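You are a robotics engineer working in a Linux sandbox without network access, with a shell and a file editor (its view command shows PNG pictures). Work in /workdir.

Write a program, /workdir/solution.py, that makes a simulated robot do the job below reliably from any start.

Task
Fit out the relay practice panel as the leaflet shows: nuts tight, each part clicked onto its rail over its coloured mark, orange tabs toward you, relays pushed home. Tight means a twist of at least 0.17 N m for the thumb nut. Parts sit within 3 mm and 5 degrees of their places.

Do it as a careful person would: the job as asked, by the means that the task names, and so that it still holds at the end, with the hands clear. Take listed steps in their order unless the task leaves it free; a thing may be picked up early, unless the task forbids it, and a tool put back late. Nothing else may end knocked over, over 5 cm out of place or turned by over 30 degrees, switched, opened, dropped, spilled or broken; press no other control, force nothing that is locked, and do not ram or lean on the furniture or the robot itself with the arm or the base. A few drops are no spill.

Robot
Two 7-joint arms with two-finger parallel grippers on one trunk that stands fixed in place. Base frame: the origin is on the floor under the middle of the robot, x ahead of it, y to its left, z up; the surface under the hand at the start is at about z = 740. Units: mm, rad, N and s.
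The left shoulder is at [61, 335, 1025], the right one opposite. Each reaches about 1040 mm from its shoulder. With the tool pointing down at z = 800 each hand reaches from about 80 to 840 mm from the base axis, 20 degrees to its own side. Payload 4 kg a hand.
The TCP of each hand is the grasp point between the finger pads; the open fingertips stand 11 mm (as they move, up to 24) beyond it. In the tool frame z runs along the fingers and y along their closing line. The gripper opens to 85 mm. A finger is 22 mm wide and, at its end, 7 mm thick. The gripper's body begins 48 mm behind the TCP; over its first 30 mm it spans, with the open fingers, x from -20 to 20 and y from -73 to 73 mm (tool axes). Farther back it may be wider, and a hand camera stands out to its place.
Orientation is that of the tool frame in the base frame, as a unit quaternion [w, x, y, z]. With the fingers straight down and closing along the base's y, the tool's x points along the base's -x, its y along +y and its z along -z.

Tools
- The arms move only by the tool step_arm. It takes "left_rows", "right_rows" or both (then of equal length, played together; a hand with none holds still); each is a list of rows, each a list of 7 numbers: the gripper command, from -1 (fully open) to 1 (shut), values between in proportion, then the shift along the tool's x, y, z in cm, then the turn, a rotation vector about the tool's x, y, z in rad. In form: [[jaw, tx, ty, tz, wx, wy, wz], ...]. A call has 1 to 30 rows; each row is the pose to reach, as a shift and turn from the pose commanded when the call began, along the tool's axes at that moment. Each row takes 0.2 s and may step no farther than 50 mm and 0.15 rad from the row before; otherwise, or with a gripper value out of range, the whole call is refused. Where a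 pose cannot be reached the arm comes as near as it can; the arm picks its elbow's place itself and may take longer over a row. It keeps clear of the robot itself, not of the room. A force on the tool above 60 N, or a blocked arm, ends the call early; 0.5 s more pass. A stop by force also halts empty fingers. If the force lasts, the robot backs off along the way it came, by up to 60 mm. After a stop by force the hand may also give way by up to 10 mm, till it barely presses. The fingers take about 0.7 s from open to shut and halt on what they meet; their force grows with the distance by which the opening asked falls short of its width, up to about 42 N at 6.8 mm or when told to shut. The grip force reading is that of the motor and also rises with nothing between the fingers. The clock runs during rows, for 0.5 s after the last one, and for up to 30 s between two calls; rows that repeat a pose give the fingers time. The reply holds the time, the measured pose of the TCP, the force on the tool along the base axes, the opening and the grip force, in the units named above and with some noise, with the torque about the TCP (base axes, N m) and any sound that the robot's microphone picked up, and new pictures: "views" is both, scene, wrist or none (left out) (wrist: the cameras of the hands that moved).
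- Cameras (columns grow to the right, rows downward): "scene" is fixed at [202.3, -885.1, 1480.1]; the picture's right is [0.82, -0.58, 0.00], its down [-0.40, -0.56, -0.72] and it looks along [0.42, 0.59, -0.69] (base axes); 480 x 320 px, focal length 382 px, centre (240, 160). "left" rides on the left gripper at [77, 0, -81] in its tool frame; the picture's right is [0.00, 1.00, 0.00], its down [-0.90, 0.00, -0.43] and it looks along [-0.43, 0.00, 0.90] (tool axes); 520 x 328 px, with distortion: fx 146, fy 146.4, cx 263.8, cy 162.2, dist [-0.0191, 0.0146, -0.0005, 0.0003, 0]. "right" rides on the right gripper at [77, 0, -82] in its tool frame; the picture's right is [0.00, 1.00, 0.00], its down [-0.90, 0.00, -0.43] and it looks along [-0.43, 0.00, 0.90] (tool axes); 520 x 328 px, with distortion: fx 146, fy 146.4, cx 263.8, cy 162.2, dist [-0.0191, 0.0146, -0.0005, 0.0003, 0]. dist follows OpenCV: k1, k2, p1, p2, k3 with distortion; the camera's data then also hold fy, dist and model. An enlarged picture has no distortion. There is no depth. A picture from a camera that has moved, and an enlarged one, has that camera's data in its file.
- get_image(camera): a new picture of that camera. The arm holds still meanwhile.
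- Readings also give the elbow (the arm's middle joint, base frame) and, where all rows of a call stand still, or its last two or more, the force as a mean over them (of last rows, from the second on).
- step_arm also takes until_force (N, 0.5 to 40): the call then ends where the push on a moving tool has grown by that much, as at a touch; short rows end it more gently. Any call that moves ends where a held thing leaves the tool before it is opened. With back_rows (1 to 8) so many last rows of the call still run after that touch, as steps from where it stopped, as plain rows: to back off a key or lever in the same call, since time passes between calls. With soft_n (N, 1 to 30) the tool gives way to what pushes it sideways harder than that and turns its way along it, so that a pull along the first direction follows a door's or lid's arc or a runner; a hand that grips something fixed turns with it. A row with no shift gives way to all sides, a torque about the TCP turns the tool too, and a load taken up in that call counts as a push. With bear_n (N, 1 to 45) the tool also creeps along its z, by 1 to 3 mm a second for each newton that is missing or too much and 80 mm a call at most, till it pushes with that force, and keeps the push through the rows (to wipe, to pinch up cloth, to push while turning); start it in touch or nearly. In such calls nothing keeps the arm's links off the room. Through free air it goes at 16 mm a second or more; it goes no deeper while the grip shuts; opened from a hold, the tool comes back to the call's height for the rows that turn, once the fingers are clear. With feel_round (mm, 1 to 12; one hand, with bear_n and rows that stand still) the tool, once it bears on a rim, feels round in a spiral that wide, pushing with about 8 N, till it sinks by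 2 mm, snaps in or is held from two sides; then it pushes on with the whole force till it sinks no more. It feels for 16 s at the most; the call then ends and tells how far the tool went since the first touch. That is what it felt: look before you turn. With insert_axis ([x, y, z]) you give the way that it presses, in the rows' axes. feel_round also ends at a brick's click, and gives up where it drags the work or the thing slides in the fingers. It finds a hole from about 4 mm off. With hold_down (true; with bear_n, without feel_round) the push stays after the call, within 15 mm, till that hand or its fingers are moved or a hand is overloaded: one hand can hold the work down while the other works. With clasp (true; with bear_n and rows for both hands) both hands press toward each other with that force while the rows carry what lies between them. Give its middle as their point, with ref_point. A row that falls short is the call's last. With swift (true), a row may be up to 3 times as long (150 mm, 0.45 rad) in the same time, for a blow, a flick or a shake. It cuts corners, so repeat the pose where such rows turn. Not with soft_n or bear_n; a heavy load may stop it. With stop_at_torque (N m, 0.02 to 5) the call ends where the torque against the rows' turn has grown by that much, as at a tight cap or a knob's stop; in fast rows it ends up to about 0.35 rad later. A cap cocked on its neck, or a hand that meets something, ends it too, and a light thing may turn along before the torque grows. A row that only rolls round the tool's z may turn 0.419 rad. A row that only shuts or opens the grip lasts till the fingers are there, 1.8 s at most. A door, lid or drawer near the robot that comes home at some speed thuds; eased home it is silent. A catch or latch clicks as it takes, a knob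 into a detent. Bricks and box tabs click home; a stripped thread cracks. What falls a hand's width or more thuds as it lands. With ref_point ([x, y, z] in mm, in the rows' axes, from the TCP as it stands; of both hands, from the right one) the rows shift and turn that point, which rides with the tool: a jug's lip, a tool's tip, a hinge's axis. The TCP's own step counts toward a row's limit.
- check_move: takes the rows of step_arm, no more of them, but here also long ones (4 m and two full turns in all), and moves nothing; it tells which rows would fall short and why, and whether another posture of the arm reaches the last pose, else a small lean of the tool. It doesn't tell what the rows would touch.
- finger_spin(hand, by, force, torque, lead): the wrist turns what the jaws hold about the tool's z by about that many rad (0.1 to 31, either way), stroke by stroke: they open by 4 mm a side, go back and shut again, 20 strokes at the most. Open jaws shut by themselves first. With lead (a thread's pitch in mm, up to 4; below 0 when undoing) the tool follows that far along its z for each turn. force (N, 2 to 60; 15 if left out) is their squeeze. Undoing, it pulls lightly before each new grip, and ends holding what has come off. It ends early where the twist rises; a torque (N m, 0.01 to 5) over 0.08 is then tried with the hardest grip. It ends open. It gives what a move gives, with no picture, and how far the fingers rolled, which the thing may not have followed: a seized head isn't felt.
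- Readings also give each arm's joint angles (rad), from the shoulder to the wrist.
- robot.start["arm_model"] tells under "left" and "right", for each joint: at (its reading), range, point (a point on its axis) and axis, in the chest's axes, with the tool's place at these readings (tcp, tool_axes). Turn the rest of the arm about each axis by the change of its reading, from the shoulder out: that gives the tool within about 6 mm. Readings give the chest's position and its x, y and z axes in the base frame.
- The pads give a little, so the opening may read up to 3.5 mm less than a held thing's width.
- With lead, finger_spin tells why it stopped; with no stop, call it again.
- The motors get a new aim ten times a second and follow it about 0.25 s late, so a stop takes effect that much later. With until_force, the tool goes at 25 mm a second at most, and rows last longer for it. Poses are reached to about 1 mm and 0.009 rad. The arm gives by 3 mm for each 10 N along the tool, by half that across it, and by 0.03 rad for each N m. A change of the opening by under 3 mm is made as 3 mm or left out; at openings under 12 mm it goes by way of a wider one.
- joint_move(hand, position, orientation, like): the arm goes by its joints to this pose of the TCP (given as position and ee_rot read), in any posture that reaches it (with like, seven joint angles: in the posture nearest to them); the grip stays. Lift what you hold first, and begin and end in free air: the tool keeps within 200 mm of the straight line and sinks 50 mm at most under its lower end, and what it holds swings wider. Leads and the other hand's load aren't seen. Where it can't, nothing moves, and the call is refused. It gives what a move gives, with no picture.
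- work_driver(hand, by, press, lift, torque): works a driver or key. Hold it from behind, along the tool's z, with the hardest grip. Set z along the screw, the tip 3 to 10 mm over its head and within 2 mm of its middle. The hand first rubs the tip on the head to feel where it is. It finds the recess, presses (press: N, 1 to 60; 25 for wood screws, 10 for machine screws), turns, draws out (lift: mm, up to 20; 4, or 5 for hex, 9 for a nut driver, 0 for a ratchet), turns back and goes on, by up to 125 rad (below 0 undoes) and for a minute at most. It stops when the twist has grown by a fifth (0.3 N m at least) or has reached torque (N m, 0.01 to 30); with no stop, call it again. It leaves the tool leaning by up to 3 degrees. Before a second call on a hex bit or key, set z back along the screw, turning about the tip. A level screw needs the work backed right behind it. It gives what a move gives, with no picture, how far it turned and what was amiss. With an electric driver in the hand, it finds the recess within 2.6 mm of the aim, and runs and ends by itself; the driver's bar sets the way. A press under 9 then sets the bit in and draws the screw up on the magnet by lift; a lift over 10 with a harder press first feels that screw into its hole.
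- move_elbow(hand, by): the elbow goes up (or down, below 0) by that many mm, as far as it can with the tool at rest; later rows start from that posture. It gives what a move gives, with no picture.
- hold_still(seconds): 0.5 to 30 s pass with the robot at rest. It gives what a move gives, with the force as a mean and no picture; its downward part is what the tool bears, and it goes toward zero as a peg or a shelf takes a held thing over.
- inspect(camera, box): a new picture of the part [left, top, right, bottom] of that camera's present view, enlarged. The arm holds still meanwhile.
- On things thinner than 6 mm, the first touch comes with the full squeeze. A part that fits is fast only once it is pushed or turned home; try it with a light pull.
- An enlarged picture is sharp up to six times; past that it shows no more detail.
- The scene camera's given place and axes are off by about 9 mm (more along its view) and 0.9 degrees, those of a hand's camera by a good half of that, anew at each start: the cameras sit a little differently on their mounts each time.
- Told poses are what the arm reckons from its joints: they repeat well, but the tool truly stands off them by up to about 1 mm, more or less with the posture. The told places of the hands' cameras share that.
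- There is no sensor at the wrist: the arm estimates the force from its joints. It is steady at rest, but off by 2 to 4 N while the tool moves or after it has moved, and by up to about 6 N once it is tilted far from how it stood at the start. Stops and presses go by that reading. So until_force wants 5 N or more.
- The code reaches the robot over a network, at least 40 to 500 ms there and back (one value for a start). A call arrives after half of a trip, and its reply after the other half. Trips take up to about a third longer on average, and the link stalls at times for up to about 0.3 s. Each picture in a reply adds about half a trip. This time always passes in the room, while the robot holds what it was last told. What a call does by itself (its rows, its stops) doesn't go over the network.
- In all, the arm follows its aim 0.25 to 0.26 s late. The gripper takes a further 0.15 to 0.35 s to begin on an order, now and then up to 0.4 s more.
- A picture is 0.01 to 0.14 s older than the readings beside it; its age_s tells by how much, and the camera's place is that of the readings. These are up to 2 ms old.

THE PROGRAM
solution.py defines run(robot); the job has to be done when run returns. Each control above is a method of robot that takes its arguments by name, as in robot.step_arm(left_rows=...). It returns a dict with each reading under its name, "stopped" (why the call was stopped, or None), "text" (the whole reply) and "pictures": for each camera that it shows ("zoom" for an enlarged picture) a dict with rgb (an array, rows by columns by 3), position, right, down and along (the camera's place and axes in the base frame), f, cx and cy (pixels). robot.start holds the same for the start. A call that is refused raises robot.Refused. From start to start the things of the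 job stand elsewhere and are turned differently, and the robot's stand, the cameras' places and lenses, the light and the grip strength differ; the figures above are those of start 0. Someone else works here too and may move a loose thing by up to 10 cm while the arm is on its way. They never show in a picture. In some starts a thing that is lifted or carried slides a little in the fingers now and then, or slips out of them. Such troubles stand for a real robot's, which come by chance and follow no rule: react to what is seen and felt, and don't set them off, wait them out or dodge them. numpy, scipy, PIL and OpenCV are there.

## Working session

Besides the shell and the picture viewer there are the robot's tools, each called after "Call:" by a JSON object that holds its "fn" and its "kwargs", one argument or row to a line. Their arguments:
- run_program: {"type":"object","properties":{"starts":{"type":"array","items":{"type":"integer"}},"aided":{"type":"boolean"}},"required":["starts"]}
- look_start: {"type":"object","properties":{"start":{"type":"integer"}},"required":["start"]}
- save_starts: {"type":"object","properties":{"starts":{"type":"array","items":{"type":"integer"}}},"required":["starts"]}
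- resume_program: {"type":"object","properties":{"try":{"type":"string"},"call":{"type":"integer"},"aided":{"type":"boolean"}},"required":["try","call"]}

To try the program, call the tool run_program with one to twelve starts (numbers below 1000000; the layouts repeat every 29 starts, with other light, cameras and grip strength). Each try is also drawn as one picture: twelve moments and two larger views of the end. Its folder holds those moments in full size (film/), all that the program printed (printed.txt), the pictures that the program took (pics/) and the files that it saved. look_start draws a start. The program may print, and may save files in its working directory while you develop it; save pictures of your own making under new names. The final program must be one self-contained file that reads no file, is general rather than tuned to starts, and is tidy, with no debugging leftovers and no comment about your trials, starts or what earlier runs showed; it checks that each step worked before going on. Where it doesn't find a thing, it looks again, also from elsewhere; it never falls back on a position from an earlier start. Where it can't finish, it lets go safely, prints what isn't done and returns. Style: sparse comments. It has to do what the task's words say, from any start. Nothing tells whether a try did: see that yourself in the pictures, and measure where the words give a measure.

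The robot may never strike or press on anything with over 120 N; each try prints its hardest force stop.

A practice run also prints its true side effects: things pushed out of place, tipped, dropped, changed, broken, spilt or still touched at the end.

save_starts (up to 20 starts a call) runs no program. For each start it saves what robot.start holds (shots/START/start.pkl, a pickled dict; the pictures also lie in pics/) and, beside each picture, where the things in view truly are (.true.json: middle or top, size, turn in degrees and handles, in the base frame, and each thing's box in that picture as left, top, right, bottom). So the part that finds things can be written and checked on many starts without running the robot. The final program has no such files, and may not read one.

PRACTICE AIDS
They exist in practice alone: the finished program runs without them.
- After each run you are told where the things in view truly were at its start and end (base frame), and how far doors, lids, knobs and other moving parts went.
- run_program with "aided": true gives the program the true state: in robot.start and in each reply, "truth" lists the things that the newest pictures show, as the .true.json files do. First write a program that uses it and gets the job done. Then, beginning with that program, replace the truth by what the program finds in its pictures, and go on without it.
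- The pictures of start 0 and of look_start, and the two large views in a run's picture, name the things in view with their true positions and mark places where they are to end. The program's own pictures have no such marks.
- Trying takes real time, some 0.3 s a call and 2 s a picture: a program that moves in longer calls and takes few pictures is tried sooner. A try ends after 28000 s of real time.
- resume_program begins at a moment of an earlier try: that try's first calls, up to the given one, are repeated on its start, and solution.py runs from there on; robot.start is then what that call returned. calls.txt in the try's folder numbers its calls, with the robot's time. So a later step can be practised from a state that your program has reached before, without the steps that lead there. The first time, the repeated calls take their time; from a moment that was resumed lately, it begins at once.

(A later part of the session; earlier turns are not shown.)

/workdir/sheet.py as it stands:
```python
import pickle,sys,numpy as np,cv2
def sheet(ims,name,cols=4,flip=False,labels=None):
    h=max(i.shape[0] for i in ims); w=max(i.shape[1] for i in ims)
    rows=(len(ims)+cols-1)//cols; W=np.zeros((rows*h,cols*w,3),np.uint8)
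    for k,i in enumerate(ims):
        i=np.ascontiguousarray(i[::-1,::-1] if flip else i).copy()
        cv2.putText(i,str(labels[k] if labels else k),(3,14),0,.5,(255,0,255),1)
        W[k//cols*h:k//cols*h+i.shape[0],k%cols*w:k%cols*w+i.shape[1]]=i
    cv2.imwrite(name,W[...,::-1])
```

```bash
cd /workdir && cat src/e_survey.py src/f_bench.py
```

```text
# ---------------------------------------------------------------- finding things

CELL = 2.0
MAP_CORNER = np.array([150.0, -860.0])
MAP = MAP_CORNER + CELL * np.dstack(np.mgrid[:460, :860])


def wood_tint(views):
    return np.median(np.vstack([tint(view.rgb[::6, ::6]).reshape(-1, 3) for view in views]), axis=0)


def disc(radius):
    return cv2.getStructuringElement(cv2.MORPH_ELLIPSE, (2 * int(radius / CELL) + 1,) * 2)


def footprint(items, margin=0.0):
    mask = np.zeros(MAP.shape[:2], np.uint8)
    for shape, frame in items:
        for solid in shape.solids:
            cells = (apply(frame, solid)[:, :2] - MAP_CORNER)[:, ::-1] / CELL
            cv2.fillConvexPoly(mask, cv2.convexHull(cells.round().astype(np.int32)), 1)
    return cv2.dilate(mask, disc(margin)) > 0


def depth_in(mask):
    return CELL * cv2.distanceTransform(mask.astype(np.uint8), cv2.DIST_L2, cv2.DIST_MASK_PRECISE)


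def clutter_map(views, known=()):
    """For each cell of the table, the share of pictures that show no bare wood there; nan if none shows it."""
    cells = np.dstack([MAP, np.full(MAP.shape[:2], TABLE + 6)])
    seen, odd = np.zeros((2, *MAP.shape[:2]))
    for view in views:
        hidden = cv2.dilate(sum(view.outline(*blocker) for blocker in view.blockers[:2]), np.ones((25, 25)))
        for body in known:
            hidden |= cv2.dilate(view.outline(*body), np.ones((19, 19) if body[0] is LEAFLET else (7, 7)))
        pixels = np.clip(view.project(cells), -9, 9999)
        shown = view.covers(pixels) & (sample(hidden, pixels) == 0)
        seen += shown
        odd += shown * sample(view.odd, pixels)
    return odd / np.where(seen > 0, seen, np.nan)


def largest_patch(mask):
    labels, count = ndimage.label(mask)
    if not count:
        raise Trouble("the table is not in view")
    return labels == 1 + np.bincount(labels.ravel())[1:].argmax()


def table_top(clutter):
    """The cells of the table: unlike the tiled floor it has long runs of one colour."""
    top = np.ones(clutter.shape, bool)
    for axis, kernel in ((1, (3, 101)), (0, (101, 3))):
        runs = cv2.morphologyEx((clutter < 0.3).astype(np.uint8), cv2.MORPH_OPEN, np.ones(kernel), borderValue=0)
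        span = np.nonzero((largest_patch(clutter < 0.3) & (runs > 0)).any(axis))[0]
        index = np.indices(top.shape)[1 - axis]
        top &= (index >= span[0]) & (index <= span[-1])
    return top


def find_leaflet(mask):
    """The pose of the leaflet's foot: the longest side of the largest patch that faces the robot."""
    patch = largest_patch(cv2.morphologyEx(mask.astype(np.uint8), cv2.MORPH_OPEN, disc(28)))
    hull = ConvexHull(MAP[patch])
    ends = hull.points[hull.simplices]
    outward = hull.equations[(np.linalg.norm(ends[:, 0] - ends[:, 1], axis=1) * -hull.equations[:, 0]).argmax()]
    along = np.array([outward[1], -outward[0]])
    foot = hull.points[hull.points @ outward[:2] + outward[2] > -20] @ along
    middle = along * (foot.min() + foot.max()) / 2 - outward[:2] * outward[2]
    return shift(*middle, TABLE) @ turn(z=np.arctan2(-outward[1], -outward[0]))


def best_views(views, point, radius, count=2):
    """The pictures that show the surroundings of a point most steeply."""
    rim = ring(radius, 0, n=12) + point

    def merit(view):
        return view.shows(rim).mean() + 0.3 * unit(view.camera[:3, 3] - point)[2]

    return sorted((view for view in views if view.shows(point[None])[0]), key=merit, reverse=True)[:count]


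def colour_match(kind, colour, slack=1.0):
    return np.exp(-0.5 * np.sum(((colour - kind.colour) / (slack * kind.colour_spread)) ** 2))


def likeness(kind, frame, views):
    """How well edges, colour and a bare rim bear out that this thing lies here. Glare only ever brightens."""
    colours, rims = [], []
    for view in views:
        mask = view.outline(kind.shape, frame)
        beyond = cv2.distanceTransform(1 - mask, cv2.DIST_L2, 3) / view.scale(frame[:3, 3])
        rim = (beyond > 5) & (beyond < 10)
        rims.append(view.odd[rim].sum() / max(rim.sum(), 1))
        colours.append(view.colour(mask))
    darkest = min(colours, key=lambda colour: colour[2])
    return edge_score(kind.shape, frame, views) * (0.3 + 0.7 * colour_match(kind, darkest)) * (1 - 0.5 * np.mean(rims))


def likeliest(things):
    return max(filter(None, things), key=lambda thing: thing.likeness, default=None)


def identify(kinds, place, views, level=TABLE, radius=25):
    """The likeliest thing near a place, or None. The usual ways to lie are tried first."""
    best = None
    for usual in (True, False):
        fits = {}
        for kind in kinds:
            if kind.shape not in fits:
                trials = [frame for rest in (kind.rests if usual else kind.tumbles) for view in views[:2] for frame in
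                          match(kind.shape, all_headings(kind.shape, rest, place, level), view, radius)]
                trials.sort(key=lambda frame: -edge_score(kind.shape, frame, views, 1.5))
                fits[kind.shape] = [fit(kind.shape, frame, views)[0] for frame in trials[:6]]
            best = likeliest([best] + [Thing(kind, f, likeness(kind, f, views), views) for f in fits[kind.shape]])
        if best and best.likeness > 0.42:
            break
    if best and best.likeness > 0.18:
        best.orient(views)
        return best
    return None


def kinds_by_colour(kinds, body, views):
    colours = [view.colour(view.outline(*body)) for view in views]
    return [kind for kind in kinds if max(colour_match(kind, colour, 2) for colour in colours) > 0.3]


def find_bars(choices, count, mask, views):
    """Up to count long things in a mask. choices: their kinds, each with the level that it may lie on."""
    steps = CELL * np.dstack(np.mgrid[-56:57, -56:57])
    bars = [(abs(steps @ rotation(a * Z)[:2, :2]) < (110, 13)).all(2) for a in np.arange(0, PI, PI / 24)]
    found, tried = [], np.zeros(mask.shape, bool)
    for _ in range(count + 6):
        rest = (mask & ~footprint([thing.body for thing in found], 17)).astype(np.float32)
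        cover = functools.reduce(np.maximum, (cv2.filter2D(rest, -1, bar / bar.sum()) for bar in bars))
        cover = cv2.GaussianBlur(cover, (0, 0), 2) * ~tried
        if len(found) == count or cover.max() < 0.4:
            break
        place = np.r_[MAP[np.unravel_index(cover.argmax(), cover.shape)], TABLE + REST_TOP]
        tried |= np.linalg.norm(MAP - place[:2], axis=2) < 20
        near = best_views(views, place, 120, 3)
        thing = near and likeliest(identify([kind], place, near, level, 45) for kind, level in choices)
        if thing and edge_score(*thing.body, near) > 0.27 and room([thing.body], [t.body for t in found]) > 0:
            found.append(thing)
    return found


def next_patch(mask):
    """The middle of the leftmost patch that could be a part, as a round body; or None."""
    depth = depth_in(mask)
    peaks = (depth >= 6) & (depth == cv2.dilate(depth, np.ones((25, 25))))
    if not peaks.any():
        return None
    best = MAP[peaks][:, 1].argmax()
    return Shape([cylinder(min(depth[peaks][best], 30), -10, 10)], pitch=8), shift(*MAP[peaks][best], TABLE + 10)


def is_gone(thing, views):
    """Whether the pictures show that a thing no longer lies as it did."""
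    views = [view for view in best_views(views, thing.middle, thing.shape.radius)
             if view.shows(apply(thing.frame, thing.shape.skin)).mean() > 0.7]
    if not views or (here := fit(*thing.body, views, reach=2)[1]) > 0.5:
        return False
    trials = match(thing.shape, all_headings(*thing.body, thing.middle, lowest([thing.body])), views[0], 22)
    return here < 0.18 or max(fit(thing.shape, frame, views)[1] for frame in trials) > 1.25 * here + 0.05


# ---------------------------------------------------------------- the bench: looking and getting about

DETOURS = [(-back, 0, rise) for rise, back in ((0, 0), (40, 0), (40, 50), (90, 0), (70, 110), (160, 40), (120, 190))]


class Bench:
    """The arms, and what is known of the table."""

    def __init__(self, robot):
        self.arms = [Arm(robot, "left"), Arm(robot, "right")]
        self.plate = self.top = None
        self.fixtures, self.loose = [], []
        self.fitted = []  # poses in the plate's frame

    def other(self, arm):
        return self.arms[arm is self.arms[0]]

    def panel(self):
        if self.plate is None:
            return []
        bodies = [(PLATE, np.eye(4))] + [(STUD, shift(*stud)) for stud in STUDS] + [t.body for t in self.fitted]
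        return [(shape, self.plate @ frame) for shape, frame in bodies]

    def obstacles(self, without=None):
        return self.fixtures + self.panel() + [thing.body for thing in self.loose if thing is not without]

    def missing(self):
        known = self.loose + self.fitted + [arm.load for arm in self.arms if arm.load]
        return collections.Counter(step.kind for step in STEPS) - collections.Counter(thing.kind for thing in known)

    def travel(self, arm, target, alone=True):
        """Brings a hand to a pose through free air; alone: the other arm makes way first."""
        other = self.other(arm)
        if alone:
            self.park(other)
        joints = arm.chain.solve(target)
        if joints is None:
            raise Trouble(f"the {arm.name} arm does not reach")
        obstacles = self.obstacles() + other.bodies(other.tool)
        needed = min(20, *(room(arm.bodies(end), obstacles) for end in (arm.aim, target))) - 3
        for detour in DETOURS:
            rows = arm.route(target, joints, detour)
            halfway = [pose((a + b)[:3, 3] / 2, b[:3, :3]) for a, b in zip([arm.aim] + rows, rows)]
            if all(room(bodies, obstacles) >= needed and lowest(bodies) > TABLE + 10
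                   for bodies in map(arm.bodies, rows + halfway)):
                return arm.move(rows + [target])
        raise Trouble(f"no free way for the {arm.name} arm")

    def park(self, arm):
        if apart(arm.aim, arm.home)[0] > 10:
            self.travel(arm, arm.home, alone=False)
        if abs(arm.joints - arm.chain.solve(arm.home)).max() > 0.35 and not arm.load:
            with contextlib.suppress(Trouble):
                arm.swing(arm.home)

    def is_free(self, arm, tool):
        return arm.reaches(tool) and room(arm.bodies(tool), self.obstacles()) > 20

    def free_arms(self, place):
        """The empty hands, the one on the side of a place first."""
        return sorted((arm for arm in self.arms if not arm.load), key=lambda arm: -arm.side * place[1])

    def look_from_two_sides(self, place, radius, distance=240):
        for arm, yaw in itertools.product(self.free_arms(place), (0.5, 1.3, -0.3, 2.1, 2.9)):
            tools = [arm.eased(arm.viewpoint(place, distance, yaw) @ shift(y=y), place) for y in (-75, 75)]
            if all(self.is_free(arm, tool) for tool in tools):
                views = []
                for tool in sorted(tools, key=lambda tool: apart(arm.aim, tool)[0]):
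                    self.travel(arm, tool)
                    views.append(arm.look(place, radius))
                return views
        return []

    def sweep(self, x=560):
        """Pictures of the whole table, for each arm."""
        views = {}
        for arm in self.arms:
            views[arm] = []
            for y in arm.side * np.array([590, 440, 290, 150, 40]):
                self.travel(arm, arm.viewpoint((x, y, TABLE), 400, PI / 2, 0.15))
                views[arm] += [arm.look((ahead, y, TABLE), 120) for ahead in (390, 610, 850)]
            arm.wood = wood_tint(views[arm][1:9:3])
            for view in views[arm]:
                view.wood = arm.wood
        return views

    def calibrate(self, arm):
        """Finds how a hand's camera truly sits, from views of the plate's perforation."""
        sightings = []
        for yaw, lean in ((0.2, 0), (0.2, 0.5), (1.3, -0.45), (2.3, 0), (3.4, 0), (1.8, 0.4), (-0.4, 0.2), (0.8, 0)):
            tool = arm.viewpoint(self.plate[:3, 3], 250, yaw, lean)
            if self.is_free(arm, tool):
                self.travel(arm, tool)
                arm.rest()
                view = arm.look(self.plate[:3, 3], 105)
                if (seen := sight_plate(view, self.plate)) is not None:
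                    sightings.append((view.camera, seen))
            for some in itertools.combinations(sightings, 5):
                error, plate, misfit = solve_mount(some)
                if misfit < 1.2:
                    arm.mount_error, self.plate = arm.mount_error @ error, plate
                    return error
        raise Trouble(f"the {arm.name} camera could not be calibrated")

    def survey(self, x):
        for arm in sorted(self.arms, key=lambda arm: -arm.side * arm.tool[1, 3]):
            self.park(arm)
        by_arm = self.sweep(x)
        views = sum(by_arm.values(), [])
        self.plate, score = search_plate(self.arms[1].look((560, 0, TABLE), 260), (560, 0), TABLE, 260)
        if score < 0.3:
            raise Trouble("the plate was not found")
        self.find_table(views)
        for arm in self.arms[::-1]:
            error = self.calibrate(arm)
            for view in by_arm[arm]:
                view.camera = view.camera @ error
        self.find_table(views)
        bars = find_bars([(CHANNEL_KIND, TABLE), (KINDS["rail"], TABLE + REST_TOP)], 3, self.unexplained(views), views)
        self.fixtures += [bar.body for bar in bars if bar.kind is CHANNEL_KIND]
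        self.loose = [bar for bar in bars if bar.kind is not CHANNEL_KIND]
        if len(bars) != 3 or len(self.loose) != 2:
            raise Trouble("the rails were not found")
        middle = (self.loose[0].middle + self.loose[1].middle) / 2
        self.fixtures.append((RAIL_REST, shift(*middle[:2], TABLE) @ turn(z=heading(self.loose[0].frame))))
        self.take_stock(views)

    def find_table(self, views):
        clutter = clutter_map(views)
        self.top = table_top(clutter)
        leaflet = find_leaflet((clutter > 0.7) & (depth_in(self.top) > 3) & ~footprint(self.panel(), 15))
        self.fixtures, self.loose = [(LEAFLET, fit(LEAFLET, leaflet, views[2::3], reach=8)[0])], []

    def unexplained(self, views, share=0.7):
        known = self.obstacles()
        clutter = clutter_map(views, known)
        shown = (depth_in(self.top) > 3) & ~np.isnan(clutter) & ~footprint(known, 6)
        return ndimage.binary_fill_holes((clutter > share) & shown) & shown

    def take_stock(self, views, share=0.7):
        """Strikes off what the pictures no longer show, and looks closely at whatever is new in them."""
        self.loose = [thing for thing in self.loose if not is_gone(thing, views)]
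        rail = KINDS["rail"]
        if self.missing()[rail]:
            levels = [(rail, TABLE), (rail, TABLE + REST_TOP)]
            self.loose += find_bars(levels, self.missing()[rail], self.unexplained(views, share), views)
        mask = self.unexplained(views, share)
        small = [kind for kind in KINDS.values() if kind is not rail]
        for _ in range(40):
            patch = next_patch(mask)
            if not patch or not self.missing() and all(thing.likeness > 0.3 for thing in self.loose):
                break
            place = patch[1][:3, 3]
            close = self.look_from_two_sides(place, 62)
            thing = close and identify(kinds_by_colour(small, patch, close), place, close, radius=32)
            mask &= ~footprint([patch, thing.body] if thing else [patch], 9)
            if thing:
                self.enter(thing)
                if thing.middle[2] > TABLE + 20:
                    mask &= self.unexplained(views, share)

    def enter(self, thing):
        """Adds a thing to the stock. If that makes one too many of its kind, the least likely is something else."""
        if not self.missing()[thing.kind]:
            self.loose.append(thing)
            thing = min((t for t in self.loose if t.kind is thing.kind), key=lambda t: t.likeness)
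            self.loose.remove(thing)
            thing = identify([kind for kind in self.missing() if kind.shape is not RAIL], thing.middle, thing.views)
        if thing:
            self.loose.append(thing)

    def search(self, place):
        """Looks for what is missing: round a place first, then all over the table."""
        self.take_stock(self.look_from_two_sides(np.r_[place[:2], TABLE], 190, 340))
        if self.missing():
            views = sum(self.sweep().values(), [])
            self.take_stock(views)
            self.take_stock(views, 0.3)

    def find_plate(self, arm):
        """Updates the plate's pose from where the hand is; the plate is loose."""
        between = (self.plate[:3, 3] + np.r_[arm.tool[:2, 3], self.plate[2, 3]]) / 2
        view = arm.look(between, 100, self.panel()[5:] + arm.bodies(arm.tool)[3:])
        plate = track_plate(view, self.plate)
        if plate is None:
            raise Trouble("the plate is not where it was")
        self.plate = plate

    def search_plate(self):
        for view in self.look_from_two_sides(self.plate[:3, 3], 190, 340)[-1:]:
            self.plate, score = max(fit(PLATE, self.plate, [view]), search_plate(view, self.plate[:2, 3], TABLE, 120),
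                                    key=lambda result: result[1])
```

```bash
cd /workdir && cat src/g_plan.py src/t_log.py src/t_run.py; cat off.py
```

```text
# ---------------------------------------------------------------- planning

Hold = collections.namedtuple("Hold", "cost arm grip frame room")  # frame: the pose of the part
HAND_OVER, SET_ASIDE = 3.0, 12.0  # costs, on the scale of the grips' costs
BACK_OFF = shift(z=-60)
HANDLES = [shift(x, y, STRIP) @ grip.tool for x in (0, -106, 106) for y in (RAIL_Y, -RAIL_Y)
           for grip in KINDS["rail"].grips if grip.cost == 0 and grip.tool[2, 2] < 0]


def cheapest(holds):
    return min(filter(None, holds), key=lambda hold: hold.cost, default=None)


@functools.lru_cache(None)
def go_together(a, b):
    """Whether two hands can have these grips on one part at once."""
    if a.tool[:3, 2] @ b.tool[:3, 2] > 0.1:
        return False
    return all(room(hand(a.width + open_a, a.tool @ shift(z=-back_a)),
                    hand(b.width + open_b, b.tool @ shift(z=-back_b))) > 2
               for open_a, back_a, open_b, back_b in ((0, 0, 0, 0), (12, 0, 14, 0), (12, 15, 0, 0), (0, 0, 14, 15)))


class Planner(Bench):
    """Chooses hands, grips and ways."""

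    def __init__(self, robot):
        super().__init__(robot)
        self.setbacks = collections.Counter()

    def hold(self, arm, grip, frame, obstacles, tilt=0.85):
        """A hold on a part at a pose, if the hand gets there and has room to open."""
        tool = frame @ grip.tool
        if -tool[2, 2] < np.cos(tilt) or lowest(hand(grip.width, tool)) < TABLE + 1:
            return None
        if not arm.chain.spans(shift(z=55) @ tool) or not arm.reaches(tool):
            return None
        free = min(room(hand(grip.width + 9, tool), obstacles), room(hand(grip.width, tool)[:1], obstacles))
        stretch = np.linalg.norm(apply(tool, arm.chain.wrist) - arm.chain.shoulder)
        cost = grip.cost + self.setbacks[arm, grip] + 0.4 * max(0, 6 - free) + 0.02 * max(0, stretch - 670)
        return Hold(cost, arm, grip, frame, free) if free > 0.7 else None

    def free_spots(self, near, radius, without=None, count=5):
        """Places on the table, well within reach, with room around them."""
        free = np.minimum(depth_in(~footprint(self.obstacles(without))), depth_in(self.top) - 10)
        merit = np.minimum(free, radius + 35) - 0.08 * np.linalg.norm(MAP - near[:2], axis=2)
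        merit[(free < radius) | (abs(MAP - (500, 0)) > (190, 450)).any(2)] = -np.inf
        spots = []
        while len(spots) < count and merit.max() > -np.inf:
            spots.append(MAP[np.unravel_index(merit.argmax(), merit.shape)])
            merit[np.linalg.norm(MAP - spots[-1], axis=2) < 70] = -np.inf
        return spots

    def meeting(self, giver, given, taken, shape, spots):
        """A pose of a part in the air at which one hand can give it to the other."""
        taker = self.other(giver)
        across = unit(given.tool[:3, 2] - taken.tool[:3, 2]) * taker.side
        lined_up = pose(axes=Rotation.align_vectors([Y], [across])[0].as_matrix()) @ pose(-shape.middle)
        turns = [turn(z=yaw) @ turn(y=roll) @ lined_up for yaw in (0, -0.5, 0.5) for roll in np.arange(16) * PI / 8]

        def ease(frame):
            a, b = (frame @ given.tool)[:3], (frame @ taken.tool)[:3]
            return (a + b)[:, 2] @ (0.3, 0, -1) + abs(a - b)[1, 2] + 0.2 * (a + b)[2, 0]

        turns, obstacles = sorted(turns, key=ease)[:-9:-1], self.obstacles(giver.load)
        for spot, turned in itertools.product(spots, turns):
            for height in (115, 190):
                frame = shift(*spot, TABLE + height) @ turned
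                bodies = hand(given.width + 12, frame @ given.tool) + hand(taken.width + 14, frame @ taken.tool)
                if lowest(bodies) < TABLE + 30 or room(bodies + [(shape, frame)], obstacles) < 25:
                    continue
                if all(arm.reaches(frame @ grip.tool @ back) for back in (BACK_OFF, np.eye(4))
                       for arm, grip in ((taker, taken), (giver, given))):
                    return frame
                break
        return None

    def ways(self, step, near):
        """Gives a function that tells the next hold, with the whole cost, from a grip on a part to its seat."""
        obstacles = self.obstacles()
        spots = self.free_spots(np.array([480, 0.5 * near[1]]), 15, count=3) + [(470, 0)]
        tilt = 0.06 if step.kind.shape is NUT else 0.56

        @functools.lru_cache(None)
        def way_on(arm, grip, hand_overs=2):
            if not hand_overs:
                return cheapest(self.hold(arm, grip, self.plate @ step.seat @ twin, obstacles, tilt)
                                for twin in step.kind.twins)
            best = way_on(arm, grip, hand_overs - 1)
            limit = best.cost if best else SET_ASIDE
            if limit < hand_overs * HAND_OVER + 0.5:
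                return best
            grips = [g for g in step.kind.grips if hand_overs == 1 or g.cost < 1.5 and go_together(grip, g)]
            onward = filter(None, (way_on(self.other(arm), taken, hand_overs - 1) and
                                   (way_on(self.other(arm), taken, hand_overs - 1).cost + HAND_OVER, taken)
                                   for taken in grips))
            for cost, taken in sorted(onward, key=lambda item: item[0] + 0.1 * item[1].cost):
                if cost < limit and go_together(grip, taken):
                    frame = self.meeting(arm, grip, taken, step.kind.shape, spots)
                    if frame is not None:
                        return Hold(cost, self.other(arm), taken, frame, 0)
            return best

        return way_on

    def picks(self, thing):
        obstacles = self.obstacles(thing)
        holds = (self.hold(arm, grip, thing.frame, obstacles) for arm in self.arms for grip in thing.kind.grips)
        return sorted(filter(None, holds), key=lambda hold: hold.cost)

    def best_pick(self, thing, way_on):
        holds = self.picks(thing)[:16]
        best = holds[0]._replace(cost=holds[0].cost + SET_ASIDE) if holds else None
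        for hand_overs, hold in itertools.product(range(3), holds):
            if hold.cost + hand_overs * HAND_OVER < best.cost and (onward := way_on(hold.arm, hold.grip, hand_overs)):
                best = cheapest([best, hold._replace(cost=hold.cost + onward.cost)])
        return best

    def lay_down(self, arm, way_on):
        """Where to put down what a hand holds, if possible so that it can go on from there."""
        kind, obstacles, best = arm.load.kind, self.obstacles(), None
        rests = [rest @ twin for rest in kind.rests + kind.tumbles for twin in HALF_TURN]
        rests = [rest for rest in rests if (rest @ arm.grip.tool)[2, 2] < -0.6]
        for spot in self.free_spots(np.array([460, 0.4 * arm.tool[1, 3]]), min(kind.shape.radius, 30) + 8, count=14):
            frames = [frame for rest in rests for frame in all_headings(kind.shape, rest, spot, TABLE, 8)
                      if clearance(kind.shape, frame, obstacles) > 8]
            hold = cheapest(self.hold(arm, arm.grip, frame, obstacles, 0.95) for frame in frames)
            if hold:
                again = way_on and self.best_pick(Thing(kind, hold.frame), way_on)
                best = cheapest([best, hold._replace(cost=again.cost if again else SET_ASIDE)])
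                if best.cost < SET_ASIDE or not way_on:
                    break
        return best

    def slide_path(self, end_cost):
        """Poses through which the plate can slide, round what is in the way, to where end_cost is least."""
        def grid(half):
            return 4.0 * np.dstack(np.mgrid[-half:half + 1, -half:half + 1])

        def overlaps(mask, margin):
            local = sample(mask.astype(np.float32), (grid(85) + self.plate[:2, 3] - MAP_CORNER)[..., ::-1] / CELL)
            shapes = ((abs(grid(44) @ rotation(a * Z)[:2, :2]) < (125 + margin, 100 + margin)).all(2) for a in angles)
            return np.array([cv2.filter2D(local, -1, np.float32(s))[45:-45, 45:-45] for s in shapes]).round(2)

        angles = wrap(np.arange(72) * PI / 36)
        places = grid(40) + self.plate[:2, 3]
        blocked = footprint(self.fixtures + [thing.body for thing in self.loose])
        blocked |= (depth_in(~self.top) > 45) | (MAP[..., 0] < 195)
        toll = 1 + 0.2 * overlaps(blocked, 10) + 4 * overlaps(blocked, 3) + 0.004 * overlaps(~self.top, 0)
        ahead = np.float32([end_cost(places, a) for a in angles]) + overlaps(~self.top, 5) + 3 * toll
        for _ in range(160):
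            beside = ndimage.minimum_filter(ahead, footprint=ndimage.generate_binary_structure(3, 1), mode="nearest")
            beside[[0, -1]] = np.minimum(beside[[0, -1]], ahead[[-1, 0]])
            ahead = np.minimum(ahead, beside + toll)
        cells = [np.array([round(heading(self.plate) * 36 / PI), 40, 40])]
        while True:
            near = np.clip(cells[-1] + np.int_([0 * X, X, -X, Y, -Y, Z, -Z]), (-999, 0, 0), (999, 80, 80))
            best = ahead[near[:, 0] % 72, near[:, 1], near[:, 2]].argmin()
            if best == 0:
                break
            cells.append(near[best])
        cells = np.array([(heading(self.plate) * 36 / PI, 40, 40)] * 2 + cells[1:] + cells[-1:] * 2)
        return [shift(*self.plate[:2, 3] + 4 * (xy - 40), self.plate[2, 3]) @ turn(z=k * PI / 36)
                for k, xy in ((row[0], row[1:]) for row in ndimage.uniform_filter1d(cells, 3, axis=0))]

    def stroke(self, path):
        """The hand, and the grip on a rail, that take the plate farthest along a path."""
        options = []
        obstacles = self.fixtures + [thing.body for thing in self.loose]
        on_plate = [body for body in self.panel() if body[0] is not RAIL]
        for arm, handle in itertools.product(self.arms, HANDLES):
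            joints = arm.chain.solve(self.plate @ handle)
            if joints is None or room(hand(46, self.plate @ handle), on_plate) < 1.5:
                continue
            tools = []
            for frame in path:
                last, joints = joints, arm.chain.solve(frame @ handle)
                if joints is None or abs(joints - last)[6] > 1 or room(hand(46, frame @ handle), obstacles) < 5:
                    break
                tools.append(frame @ handle)
            options.append((len(tools) - abs(handle[0, 3]) / 200, arm, handle, tools))
        if not any(option[3] for option in options):
            raise Trouble("no hand can take hold of the plate")
        return max(options, key=lambda option: option[0])[1:]


import pickle,time,builtins,traceback,resource
np.set_printoptions(precision=1,suppress=True,linewidth=200)
cv2.setNumThreads(1)
DEG=np.array([1,1,1,57.3,57.3,57.3])
NAME={k:n for n,k in KINDS.items()}; NAME[CHANNEL_KIND]='channel'
LOG=open('log.txt','w',buffering=1); STATE=dict(clock=0,calls=0,truth=None,pic=0)
def log(*a): builtins.print('%4d %5.0f'%(STATE['calls'],STATE['clock']),*[('%.2f'%x if isinstance(x,(float,np.floating)) else x) for x in a],file=LOG)
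SHAPES={id(v):n for n,v in list(globals().items()) if isinstance(v,Shape)}
def dump(v): return dict(png=cv2.imencode('.png',v.rgb)[1],f=v.f,c=v.centre,camera=v.camera,tool=v.tool,wood=v.wood,gap=v.gap,truth=v.truth,n=v.n,blockers=[(SHAPES[id(s)],f) for s,f in v.blockers[2:] if id(s) in SHAPES])
def save(tag,**d): pickle.dump((tag,d),open('data.pkl','ab'))
class Spy:
    def __init__(s,r): s.r=r; s.start=r.start; s.Refused=r.Refused
    def __getattr__(s,n):
        def f(**k):
            STATE['calls']+=1
            r=getattr(s.r,n)(**k); STATE['clock']=r.get('clock',STATE['clock']); STATE['reply']=r
            if n=='inspect': STATE['truth']=r.get('truth')
            extra=[l for l in r['text'].split('\n') if 'heard' in l or 'out of reach' in l]
            if r['stopped'] and 'as much as was asked' not in r['stopped'] or extra: log('     >',n,r['stopped'],extra)
            return r
        return f
def spy(owner,name):
    def deco(g):
        f=owner[name] if isinstance(owner,dict) else getattr(owner,name)
        h=lambda *a,**k: g(f,*a,**k)
        owner.__setitem__(name,h) if isinstance(owner,dict) else setattr(owner,name,h)
    return deco
@spy(Arm,'look')
def _(f,a,*r,**k):
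    v=f(a,*r,**k); v.gap=a.gap; v.truth=STATE['truth']; v.n=STATE['calls']; return v
@spy(Trouble,'__init__')
def _(f,s,*a): log('TROUBLE',*a,'@',' '.join(x.name for x in traceback.extract_stack()[:-2] if x.name not in('_','<lambda>'))[-70:]); f(s,*a)
@spy(globals(),'solve_mount')
def _(f,s): r=f(s); log('mount',r[0][:3,3],r[1][:3,3],np.degrees(heading(r[1])),r[2]); return r
@spy(globals(),'identify')
def _(f,kinds,place,views,*a,**k):
    t=time.process_time(); th=f(kinds,place,views,*a,**k)
    log('identify',np.array(place[:2]),len(kinds),'->',*([NAME[th.kind],th.likeness,th.middle,th.votes] if th else [None]),'%.1fs'%(time.process_time()-t))
    if len(views)==2: save('identify',place=place,views=[dump(v) for v in views],name=th and NAME[th.kind],frame=th and th.frame)
    return th
@spy(Bench,'take_stock')
def _(f,b,views,*a):
    save('stock',views=[dump(v) for v in views]); f(b,views,*a); log('stock: missing',[NAME[k] for k in b.missing()])
@spy(Bench,'sweep')
def _(f,b,*a):
    r=f(b,*a); save('sweep',views=[dump(v) for v in sum(r.values(),[])]); return r
@spy(globals(),'search_plate')
def _(f,v,*a):
    r=f(v,*a); save('search_plate',views=[dump(v)]); log('search_plate',r[0][:3,3],np.degrees(heading(r[0])),r[1]); return r
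def gs(g): return 'y%s z%s w%.0f'%(g.tool[:3,1].round().astype(int),g.tool[:3,2],g.width)
def snap(b): save('bench',plate=b.plate,top=b.top,fixtures=[(SHAPES[id(s)],f) for s,f in b.fixtures],loose=[(NAME[t.kind],t.frame,t.votes,t.likeness) for t in b.loose],fitted=[(NAME[t.kind],t.frame) for t in b.fitted],arms=[(a.mount_error,a.wood) for a in b.arms],start=STATE.pop('start',None),calls=STATE['calls'])
@spy(Fitter,'fit_part')
def _(f,b,st): log('=====',st.name,'real %.0f cpu %.0f'%(time.time()-T0,time.process_time())); snap(b); return f(b,st)
@spy(Fitter,'turn_to_face')
def _(f,b): log('===== turn'); snap(b); return f(b)
@spy(Fitter,'pick')
def _(f,b,t,h): log('pick',NAME[t.kind],t.middle,h.arm.name,gs(h.grip),'cost',h.cost,'room',h.room); return f(b,t,h)
@spy(Fitter,'take')
def _(f,b,a,t,g):
    e=offset(t.frame@g.tool,a.tool)*DEG
    try: return f(b,a,t,g)
    finally: log('  take',e,'gap',a.gap,'F',a.force)
@spy(Fitter,'hand_over')
def _(f,b,a,h): log('hand_over',h.frame[:3,3],gs(h.grip),h.cost); return f(b,a,h)
@spy(Fitter,'set_aside')
def _(f,b,a,*w): log('set_aside'); return f(b,a,*w)
@spy(Fitter,'seat')
def _(f,b,st,h):
    log('seat',h.arm.name,gs(h.grip),h.cost,'room',h.room); STATE['seat']=(b,inv(b.plate)@h.frame)
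    try: return f(b,st,h)
    finally: STATE['seat']=None
def where(a):
    b,s=STATE['seat']; p=inv(b.plate)@a.held; return np.r_[(p-s)[:3,3],rotvec(p[:3,:3]@s[:3,:3].T)]*DEG
@spy(Arm,'feel')
def _(f,a,*r,**k):
    x=f(a,*r,**k)
    if STATE.get('seat') and a.load and (x or where(a)[2]<8): log('  touch' if x else '  no touch',where(a),'F',a.force)
    elif x: log('  touch',offset(r[0],a.tool)*DEG,a.force)
    return x
@spy(Fitter,'push_home')
def _(f,b,a,*u):
    STATE['trace']=tr=[]; x=f(b,a,*u); STATE['trace']=None; log('  push',x,' '.join('%.1f:%.0f'%(w[2],F[2]) for w,F in tr),'side',tr[-2][1][:2] if len(tr)>1 else '',where(a)); return x
@spy(Arm,'call')
def _(f,a,c,**k):
    r=f(a,c,**k)
    if STATE.get('trace') is not None: STATE['trace'].append((where(a),a.force))
    if c=='finger_spin': log('  spin',r.get('fingers rolled'),r.get('strokes'),where(a)[:3],a.gap,a.force)
    return r
@spy(globals(),'fit_in_hand')
def _(f,s,g,vs):
    x=f(s,g,vs); log('  held',len(vs),np.r_[vs[0].tool[:3,:3].T@(apply(x,s.middle)-apply(g,s.middle)),vs[0].tool[:3,:3].T@rotvec(x[:3,:3]@g[:3,:3].T)]*DEG,edge_score(s,x,vs)); save('held',shape=SHAPES[id(s)],guess=g,frame=x,views=[dump(v) for v in vs]); return x
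@spy(Thing,'orient')
def _(f,t,vs):
    was=t.votes.any(); x=f(t,vs)
    if x and was: log('  GUISE CHANGED',t.votes)
    return x
@spy(globals(),'track_plate')
def _(f,v,g):
    x=f(v,g); save('plate',guess=g,frame=x,views=[dump(v)])
    if x is None or apart(g,x)[0]>1: log('  plate',None if x is None else offset(g,x)*DEG,edge_score(PLATE,g if x is None else x,[v],.8))
    return x
@spy(Fitter,'check_seat')
def _(f,b,a,t,s):
    e,sc,v=f(b,a,t,s); log('  SEATED',e*DEG,sc); save('seated',name=NAME[t.kind],frame=b.plate@s,views=[dump(v)])
@spy(Planner,'stroke')
def _(f,b,p): x=f(b,p); log('stroke',x[0].name,x[1][:2,3],len(x[2]),len(p),p[-1][:2,3],np.degrees(heading(p[-1]))); return x
T0=time.time()
def run(robot):
    STATE['start']=dict(robot.start); b=Fitter(Spy(robot))
    try: b.work(); print('DONE')
    except Exception: log(traceback.format_exc()); print('FAILED',len(b.fitted))
    log('end real %.0f cpu %.0f MB %.0f'%(time.time()-T0,time.process_time(),resource.getrusage(0).ru_maxrss/1e3))
import pickle,time,glob,sys
exec(''.join(open(f).read() for f in sorted(glob.glob('/workdir/src/[a-h]_*.py'))))
from sheet import sheet
np.set_printoptions(precision=2,suppress=True,linewidth=200)
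def load(d): return View(d['picture'],d['camera'],d['tool'],hand(d.get('gap',85),d['tool'])[:2])
def draw(v,items,im=None,k=1):
    im=cv2.resize(v.rgb,None,fx=k,fy=k,interpolation=cv2.INTER_CUBIC) if im is None else im
    for s,T in items:
        for u in v.edges(s,T)[1]: cv2.circle(im,tuple(((u+.5)*k-.5).round().astype(int)),0,(0,255,0),-1)
    return im
import json
def pic(run,n,E,name='left',s=0,gap=85):
    f=glob.glob(f'/workdir/runs/{run}/pics/{n:03d}_zoom.json')[0]; p=json.load(open(f)); p['rgb']=cv2.imread(f[:-4]+'png')[...,::-1].copy()
    st=pickle.load(open(f'/workdir/shots/{s}/start.pkl','rb'))
    class R: start=st
    a=Arm(R,name); told=told_pose(p); tool=told@inv(a.mount)
    return View(p,told@E,tool,hand(gap,tool)[:2])
def ortho(v,T,o,a,b,ha,hb,k=6,grid=5):
    A=np.arange(-ha*k,ha*k+1)/k; B=np.arange(hb*k,-hb*k-1,-1)/k
    im=sample(v.rgb,v.project(apply(T,np.array(o,float)+A[None,:,None]*np.array(a)+B[:,None,None]*np.array(b)))).copy()
    for i in np.nonzero(A%grid==0)[0]:
        for j in np.nonzero(B%grid==0)[0]: cv2.circle(im,(int(i),int(j)),1,(255,0,255) if A[i]==0 or B[j]==0 else (0,255,0),-1)
    return im
def survey(s):
    cal=pickle.load(open(f'runs/cal{s}.pkl','rb')); D=pickle.load(open(f'runs/008_start{s}/data.pkl','rb')); vs=[]
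    for n,d in D['survey']:
        v=load(d); v.camera=v.camera@cal[n]; v.arm=n; vs.append(v)
    return vs,cal['left_plate'],D['truth']
def prep(vs):
    for n in ('left','right'):
        my=[v for v in vs if v.arm==n]; w=wood_tint(my[1::3])
        for v in my: v.wood=w
NAME={k:n for n,k in KINDS.items()}
def records(run):
    f=open(f'/workdir/runs/{run}/data.pkl','rb'); out=[]
    while True:
        try: out.append(pickle.load(f))
        except EOFError: return out
def V(d):
    v=View(dict(rgb=cv2.imdecode(d['png'],1),f=d['f'],cx=d['c'][0]+.5,cy=d['c'][1]+.5),d['camera'],d['tool'],hand(d['gap'],d['tool'])[:2]+[(globals()[n],f) for n,f in d['blockers']],d['wood']); v.truth=d['truth']; v.n=d['n']; v.gap=d['gap']; return v
def grid(ims,name='v/a.png',cols=3):
    h,w=max(i.shape[0] for i in ims),max(i.shape[1] for i in ims); W=np.zeros(((len(ims)+cols-1)//cols*h,min(cols,len(ims))*w,3),np.uint8)
    for k,i in enumerate(ims): W[k//cols*h:k//cols*h+i.shape[0],k%cols*w:k%cols*w+i.shape[1]]=i
    cv2.imwrite('/workdir/'+name,W[...,::-1])
def bench(run):
    d=[d for t,d in records(run) if t=='bench'][0]
    class R: start=d['start']
    b=(globals().get('Fitter') or globals().get('Planner') or Bench)(R); b.plate=d['plate']; b.top=d['top']; b.fixtures=[(globals()[n],f) for n,f in d['fixtures']]; b.loose=[]
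    for n,f,v,l in d['loose']: t=Thing(KINDS[n],f,l); t.votes=v; b.loose.append(t)
    for a,(e,w) in zip(b.arms,d['arms']): a.mount_error=e; a.wood=w; a.tool=a.aim=a.home; a.joints=a.chain.solve(a.home)
    b.truth=d['start'].get('truth'); return b
cv2.setNumThreads(1)
```

```bash
cd /workdir && grep -v identify runs/020_start4/log.txt | cut -c1-170 | awk 'NR<=150'
```

```text
  46    34 search_plate [481.9  87.8 761.3] -89.29 0.77
  61    58 mount [-3.  -0.8  1.9] [480.   89.8 760.1] -89.99 0.37
  78    84 mount [ 1.7 -0.9 -6.5] [480.6  89.9 760.1] -90.04 0.41
 153   262 stock: missing []
 153   262 ===== rail real 288 cpu 102
 153   262 pick rail [496.4 369.7 759.7] left y[0 1 0] z[ 0.  0. -1.] w35 cost 0.80 room 11.00
 161   281   take [ 0.  -0.4 -0.7 -0.1 -0.3  0.1] gap 34.90 F [ 0.2 -0.5  1.5]
 163   283   held 1 [-0.4 -0.3 -0.  -0.  -0.  -0. ] 0.67
 163   283 seat left y[0 1 0] z[ 0. -0. -1.] w35 0.50 room 4.76
 167   292   held 1 [ 0.5 -0.   0.  -0.  -0.   0. ] 0.73
 171   296   held 1 [-0.   0.1 -0.   0.  -0.   0. ] 0.63
 174   300   touch [ 0.8  0.5  0.  -0.  -0.2 -0.1] F [0.5 0.8 1.1]
 178   304   SEATED [ 0.2  0.7 -0.   0.   0.   0. ] 0.74
 178   304 ===== rail real 320 cpu 105
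 178   304 pick rail [498.9 299.6 759.8] left y[0 1 0] z[ 0.  0. -1.] w35 cost 0.80 room 11.00
 186   320   take [-0.5 -0.1  0.1  0.2 -0.5 -0. ] gap 34.90 F [-0.5  0.   2.5]
 188   322   held 1 [-0.3 -0.3 -0.  -0.  -0.  -0. ] 0.66
 188   322 seat left y[0 1 0] z[ 0. -0. -1.] w35 0.71 room 4.23
 192   331   held 1 [ 0.4 -0.1 -0.  -0.  -0.   0. ] 0.66
 196   334   held 1 [ 0.   0.1 -0.  -0.   0.   0. ] 0.62
 199   339   touch [ 0.5  0.2 -0.1 -0.2 -0.1 -0. ] F [1.  0.5 1.6]
 203   342   SEATED [ 0.3  0.8 -0.   0.   0.   0. ] 0.71
 203   342 ===== thumb nut real 350 cpu 107
 203   342 pick thumb nut [425.2 542.3 749. ] left y[1 1 0] z[ 0.  0. -1.] w23 cost 1.60 room 21.22
 211   360   take [ 0.3 -0.   0.4 -0.1 -0.   0.1] gap 22.40 F [1.8 0.5 0.9]
 213   362   held 1 [-0.2 -0.6  0.   0.  -0.   0. ] 0.73
 213   362 seat left y[0 1 0] z[ 0. -0. -1.] w23 1.69 room 1.78
 216   365   held 1 [-0.  0.  0.  0. -0.  0.] 0.62
 220   368   held 1 [ 0.  0.  0.  0. -0.  0.] 0.66
 223   372   touch [ 0.   0.6  6.5  0.1 -0.2 -0. ] F [-0.4 -0.1  2.7]
 224   432   spin 14.31 6 [0.6 0.3 5.2] 34.00 [0.3 0.1 0.4]
 225   503   spin 15.71 6 [ 0.1 -0.   3.4] 34.00 [-0.1 -0.1  1.2]
 226   561      > finger_spin the twist at the wrist rose to the torque asked for []
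 226   561   spin 8.10 6 [-1.4 -0.1  2. ] 34.00 [ 1.5  0.1 -0.1]
 230   564   SEATED [ 0.4 -0.1 -0.  -0.   0.  -1.8] 0.61
 230   564 ===== thumb nut real 578 cpu 112
 230   564 pick thumb nut [294.6 491.6 749. ] left y[1 0 0] z[ 0.  0. -1.] w23 cost 1.60 room 30.00
 237   577   take [-0.2  1.1  0.5 -0.   0.2 -0. ] gap 22.40 F [-0.4 -0.6  2.1]
 239   578   held 1 [ 0.1 -0.4  0.   0.  -0.   0. ] 0.76
 239   578 seat left y[1 0 0] z[ 0.  0. -1.] w23 1.62 room 1.95
 242   581   held 1 [ 0.  0.  0.  0. -0. -0.] 0.58
 246   585   held 1 [-0.  -0.1  0.   0.  -0.   0. ] 0.59
 249   589   touch [-0.1  0.1  6.5  0.1 -0.  -0.1] F [-0.1  0.1  1.8]
 250   650   spin 15.18 6 [-0.3 -1.2  4.2] 34.00 [0.1 0.5 0.4]
 251   723   spin 15.71 6 [-0.2 -1.2  2.1] 34.00 [-0.3  0.4  0.4]
 252   773      > finger_spin the twist at the wrist rose to the torque asked for []
 252   773   spin 7.19 5 [-0.6  0.1  1.6] 34.00 [1.8 0.4 0.2]
 256   776   SEATED [ 0.1 -0.4  0.  -0.   0.   4. ] 0.60
 256   776 ===== thumb nut real 779 cpu 116
 256   776 pick thumb nut [682.7 340.  749. ] left y[1 0 0] z[ 0.  0. -1.] w23 cost 1.60 room 30.00
 263   790   take [ 1.1  0.1  0.7  0.1 -0.1  0.4] gap 22.40 F [ 0.1 -0.5  1.3]
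 265   791   held 1 [-0.  -0.4  0.   0.  -0.   0. ] 0.71
 265   791 seat left y[1 0 0] z[ 0. -0. -1.] w23 1.73 room 1.67
 268   795   held 1 [ 0.1  0.   0.  -0.  -0.   0. ] 0.65
 272   799   held 1 [-0.1 -0.   0.   0.  -0.   0. ] 0.59
 275   803   touch [-0.3  0.1  6.1 -0.  -0.3 -0.3] F [-1.4 -0.5  2.5]
 276   864   spin 15.01 6 [1.2 0.1 3.8] 34.00 [0.3 0.3 0. ]
 277   935   spin 15.71 6 [ 1.1 -0.5  2.1] 34.00 [0.4 0.  1.4]
 278   986      > finger_spin the twist at the wrist rose to the torque asked for []
 278   986   spin 7.19 5 [-0.8 -1.1  1.7] 34.00 [ 0.2  0.  -0.1]
 282   989   SEATED [ 0.2 -0.3  0.  -0.   0.   3. ] 0.65
 282   989 ===== thumb nut real 991 cpu 119
 282   989 pick thumb nut [368.4 247.9 749. ] left y[1 0 0] z[ 0.  0. -1.] w23 cost 1.60 room 14.59
 289  1004   take [-0.8  0.   0.1 -0.3 -0.2 -0.3] gap 21.90 F [ 0.7 -0.9  0.7]
 291  1006   held 1 [ 0.1 -0.3  0.   0.  -0.  -0. ] 0.68
 291  1006 seat left y[1 0 0] z[ 0. -0. -1.] w23 1.66 room 1.85
 294  1009   held 1 [ 0. -0.  0. -0. -0.  0.] 0.65
 298  1012   held 1 [-0.1 -0.   0.   0.  -0.  -0. ] 0.67
 301  1016   touch [ 0.1 -0.8  6.3  0.3  0.2  0.4] F [-0.2 -0.7  2.6]
 302  1081   spin 17.98 6 [-0.1 -2.1  4.8] 34.00 [ 0.3  0.2 -0.5]
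 303  1140   spin 13.61 5 [-1.4 -1.4  2.8] 34.00 [-0.2  0.  -0.4]
 304  1180      > finger_spin the twist at the wrist rose to the torque asked for []
 304  1180   spin 5.85 4 [-0.3 -2.3  2.2] 34.00 [ 0.6 -0.5  0.5]
 308  1183   SEATED [ 0.2 -0.2 -0.   0.   0.   8.7] 0.51
 308  1183 ===== circuit breaker real 1227 cpu 123
 308  1183 pick circuit breaker [562.3 466.7 778.2] left y[1 0 0] z[ 0.  0. -1.] w18 cost 0.00 room 30.00
 315  1197   take [ 0.2 -0.4 -0.5 -0.1 -0.1 -0.3] gap 18.00 F [ 0.5 -0.5  1.1]
 317  1198   held 1 [-0.7 -0.4  0.  -0.  -0.   0. ] 0.58
 317  1198 seat left y[1 0 0] z[-0. -0. -1.] w18 0.00 room 19.31
 320  1201   held 1 [ 0.   0.2 -0.  -0.  -0.   0. ] 0.62
 324  1205   held 1 [-0.  -0.1 -0.  -0.  -0.   0. ] 0.55
 327  1209   touch [-0.1 -0.2  1.1 -0.   0.1 -0.1] F [0.7 1.  0.7]
 331  1214      > step_arm None ['heard: snap']
 332  1215   push True 1.0:8 0.9:15 0.9:20 0.1:28 0.1:1 side [-5.7  2.6] [-0.  -0.3  0.1 -0.   0.1 -0.1]
 336  1218   SEATED [-0.1 -0.1  0.  -0.  -0.  -0.3] 0.64
 336  1218 ===== earth bar real 1265 cpu 124
 336  1218 pick earth bar [447.5 462.5 748. ] left y[0 1 0] z[1. 0. 0.] w56 cost 3.28 room 30.00
 343  1230   take [-0.5  0.1  0.3  0.2 -0.4  0.1] gap 55.90 F [ 0.5 -0.1  2.2]
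 345  1232   held 1 [-0.2 -0.4  0.  -0.  -0.   0. ] 0.62
 345  1232 hand_over [490.8 278.7 918.4] y[1 0 0] z[ 0.  0. -1.] w16 3.28
 349  1242   held 2 [-0.5  0.   0.5 -0.   0.2 -0. ] 0.68
 353  1248   take [ 0.7  0.3 -0.1  0.2 -0.3 -0. ] gap 16.00 F [1.5 0.2 1.3]
 357  1252   held 2 [-0.5 -0.  -0.6 -0.   0.2 -0. ] 0.66
 357  1252 seat right y[1 0 0] z[-0. -0. -1.] w16 0.55 room 4.62
 361  1264   held 1 [-0.2 -0.1  0.   0.  -0.   0. ] 0.79
 365  1268   held 1 [ 0.1  0.   0.  -0.  -0.   0. ] 0.74
 368  1271   touch [-0.1  0.1  1.8 -0.2  0.  -0.3] F [-0.2 -2.6  0.5]
 372  1276      > step_arm None ['heard: snap']
 373  1277   push True 1.8:5 1.7:12 1.6:17 0.5:22 0.5:-0 side [-3.1 -4.3] [-0.2 -0.1  0.5 -0.1  0.2 -0.3]
 377  1280   SEATED [-0.  -0.2 -0.   0.   0.  -0.2] 0.84
 377  1280 ===== red block real 1334 cpu 128
 377  1280 pick red block [ 304.2 -288.6  746. ] right y[0 1 0] z[ 1.   0.  -0.2] w50 cost 5.00 room 22.33
 384  1291   take [ 0.3  0.2 -0.7  0.  -0.3  0.3] gap 50.00 F [ 0.7 -1.4 -0.4]
 386  1293   held 1 [-0.7  0.1 -0.  -0.  -0.   0. ] 0.70
 386  1293 hand_over [ 418.9 -191.8  835.5] y[0 1 0] z[-0.2  0.  -1. ] w50 4.00
 391  1306   held 2 [ 0.8 -0.2 -1.2 -0.   0.3  0. ] 0.56
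 395  1312   take [-0.6 -0.   0.7 -0.2 -0.   0.1] gap 50.00 F [ 1.8 -0.4  3.5]
 399  1314   held 2 [-0.7  0.4 -0.1 -0.   0.3 -0. ] 0.53
 399  1314 seat left y[0 1 0] z[-0.2 -0.  -1. ] w50 1.00 room 12.13
 403  1328   held 1 [ 0.  -0.8  0.   0.  -0.  -0. ] 0.57
 407  1332   held 1 [ 0.5 -0.   0.   0.  -0.  -0. ] 0.62
 410  1336   touch [-0.1 -0.6  1.7 -0.2  0.  -0.2] F [ 0.2 -0.2  1.3]
 414  1341      > step_arm None ['heard: snap']
 415  1342   push True 1.5:8 1.4:15 1.2:21 0.1:29 0.2:4 side [-4.6 -0.4] [ 0.  -0.2  0.2  0.1  0.3 -0.1]
 419  1345   SEATED [ 0.1 -0.1  0.  -0.   0.   0.2] 0.79
 419  1345 ===== grey block real 1406 cpu 132
 419  1345 pick grey block [ 338.  -123.8  746. ] left y[0 1 0] z[1. 0. 0.] w50 cost 4.36 room 12.32
 427  1364   take [ 0.2  0.5 -0.9  0.3  0.2  0.4] gap 50.00 F [1.4 0.4 0.9]
 429  1365   held 1 [-0.3 -0.3 -0.   0.  -0.  -0. ] 0.72
 429  1365 hand_over [562.2 -69.8 839.9] y[0 1 0] z[ 0.  0. -1.] w50 4.36
 434  1377   held 2 [ 0.2 -0.5 -0.4 -0.  -0.2 -0. ] 0.61
 438  1384   take [ 0.3  0.5  0.1  0.2 -0.4 -0.2] gap 50.00 F [ 0.6 -2.3  0.7]
 442  1387   held 2 [-0.4  0.  -0.1  0.   0.1 -0. ] 0.74
 442  1387 seat right y[0 1 0] z[ 0.  0. -1.] w50 1.22 room 2.96
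 446  1400   held 1 [ 0.1 -0.1  0.   0.  -0.  -0. ] 0.65
 450  1404   held 1 [-0.1  0.1  0.   0.  -0.  -0. ] 0.67
 453  1408   touch [-0.8 -0.4  2.1  0.3  0.1 -0.1] F [ 1.1 -1.3  0.6]
 456  1412      > step_arm None ['heard: snap']
 457  1413   push True 2.0:6 1.9:11 0.5:18 0.6:0 side [-2.9 -4.8] [-0.7 -0.   0.6 -0.1  0.6  0.1]
 461  1416   SEATED [ 0.  -0.  -0.   0.  -0.  -0.2] 0.74
 461  1416 ===== grey block real 1480 cpu 137
 461  1416 pick grey block [ 468.5 -371.3  746. ] right y[0 1 0] z[1. 0. 0.] w50 cost 4.40 room 14.14
 469  1433   take [-0.3 -0.4 -0.4  0.   0.1 -0.1] gap 50.00 F [-0.9 -1.7  2. ]
 471  1435   held 1 [-0.6  0.  -0.   0.  -0.  -0. ] 0.67
 471  1435 hand_over [ 422.2 -198.2  840. ] y[0 1 0] z[ 0.  0. -1.] w50 4.40
 474  1443 TROUBLE step_arm was refused: row 30 steps farther than a row can; nothing moved @ ode <module> run work fit_part advance hand_over travel move play call
 477  1447 hand_over [ 562.2 -120.2  840. ] y[0 1 0] z[ 0.  0. -1.] w50 4.40
 481  1453   held 2 [ 0.6 -0.9 -0.9  0.   0.2 -0. ] 0.54
 485  1460   take [ 0.1 -0.1 -0.7  0.1  0.3 -0.3] gap 50.00 F [0.5 1.1 2.8]
 489  1462   held 2 [-0.4 -0.4 -0.   0.  -0.1  0. ] 0.58
 489  1462 seat left y[0 1 0] z[-0.  0. -1.] w50 1.62 room 1.94
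 493  1476   held 1 [ 0. -0.  0.  0. -0.  0.] 0.78
 497  1480   held 1 [-0.  0. -0.  0. -0.  0.] 0.56
 500  1484   touch [ 0.2 -0.5  0.9 -0.1 -0.  -0. ] F [ 1.2 -0.2  1.9]
 504  1488      > step_arm None ['heard: snap']
 505  1489   push True 0.8:9 0.7:15 0.6:22 -0.4:28 -0.3:1 side [-3.   0.6] [ 0.5 -0.4 -0.3  0.1 -0.2 -0. ]
 509  1493   SEATED [-0.  -0.   0.   0.  -0.  -0.3] 0.77
 509  1493 ===== blue block real 1556 cpu 143
 509  1493 pick blue block [ 330.3 -201.   746. ] left y[0 1 0] z[1. 0. 0.] w50 cost 4.36 room 26.50
 516  1505   take [ 0.4 -0.4 -0.6  0.1 -0.   0.1] gap 50.00 F [ 0.5 -0.9  1.9]
```

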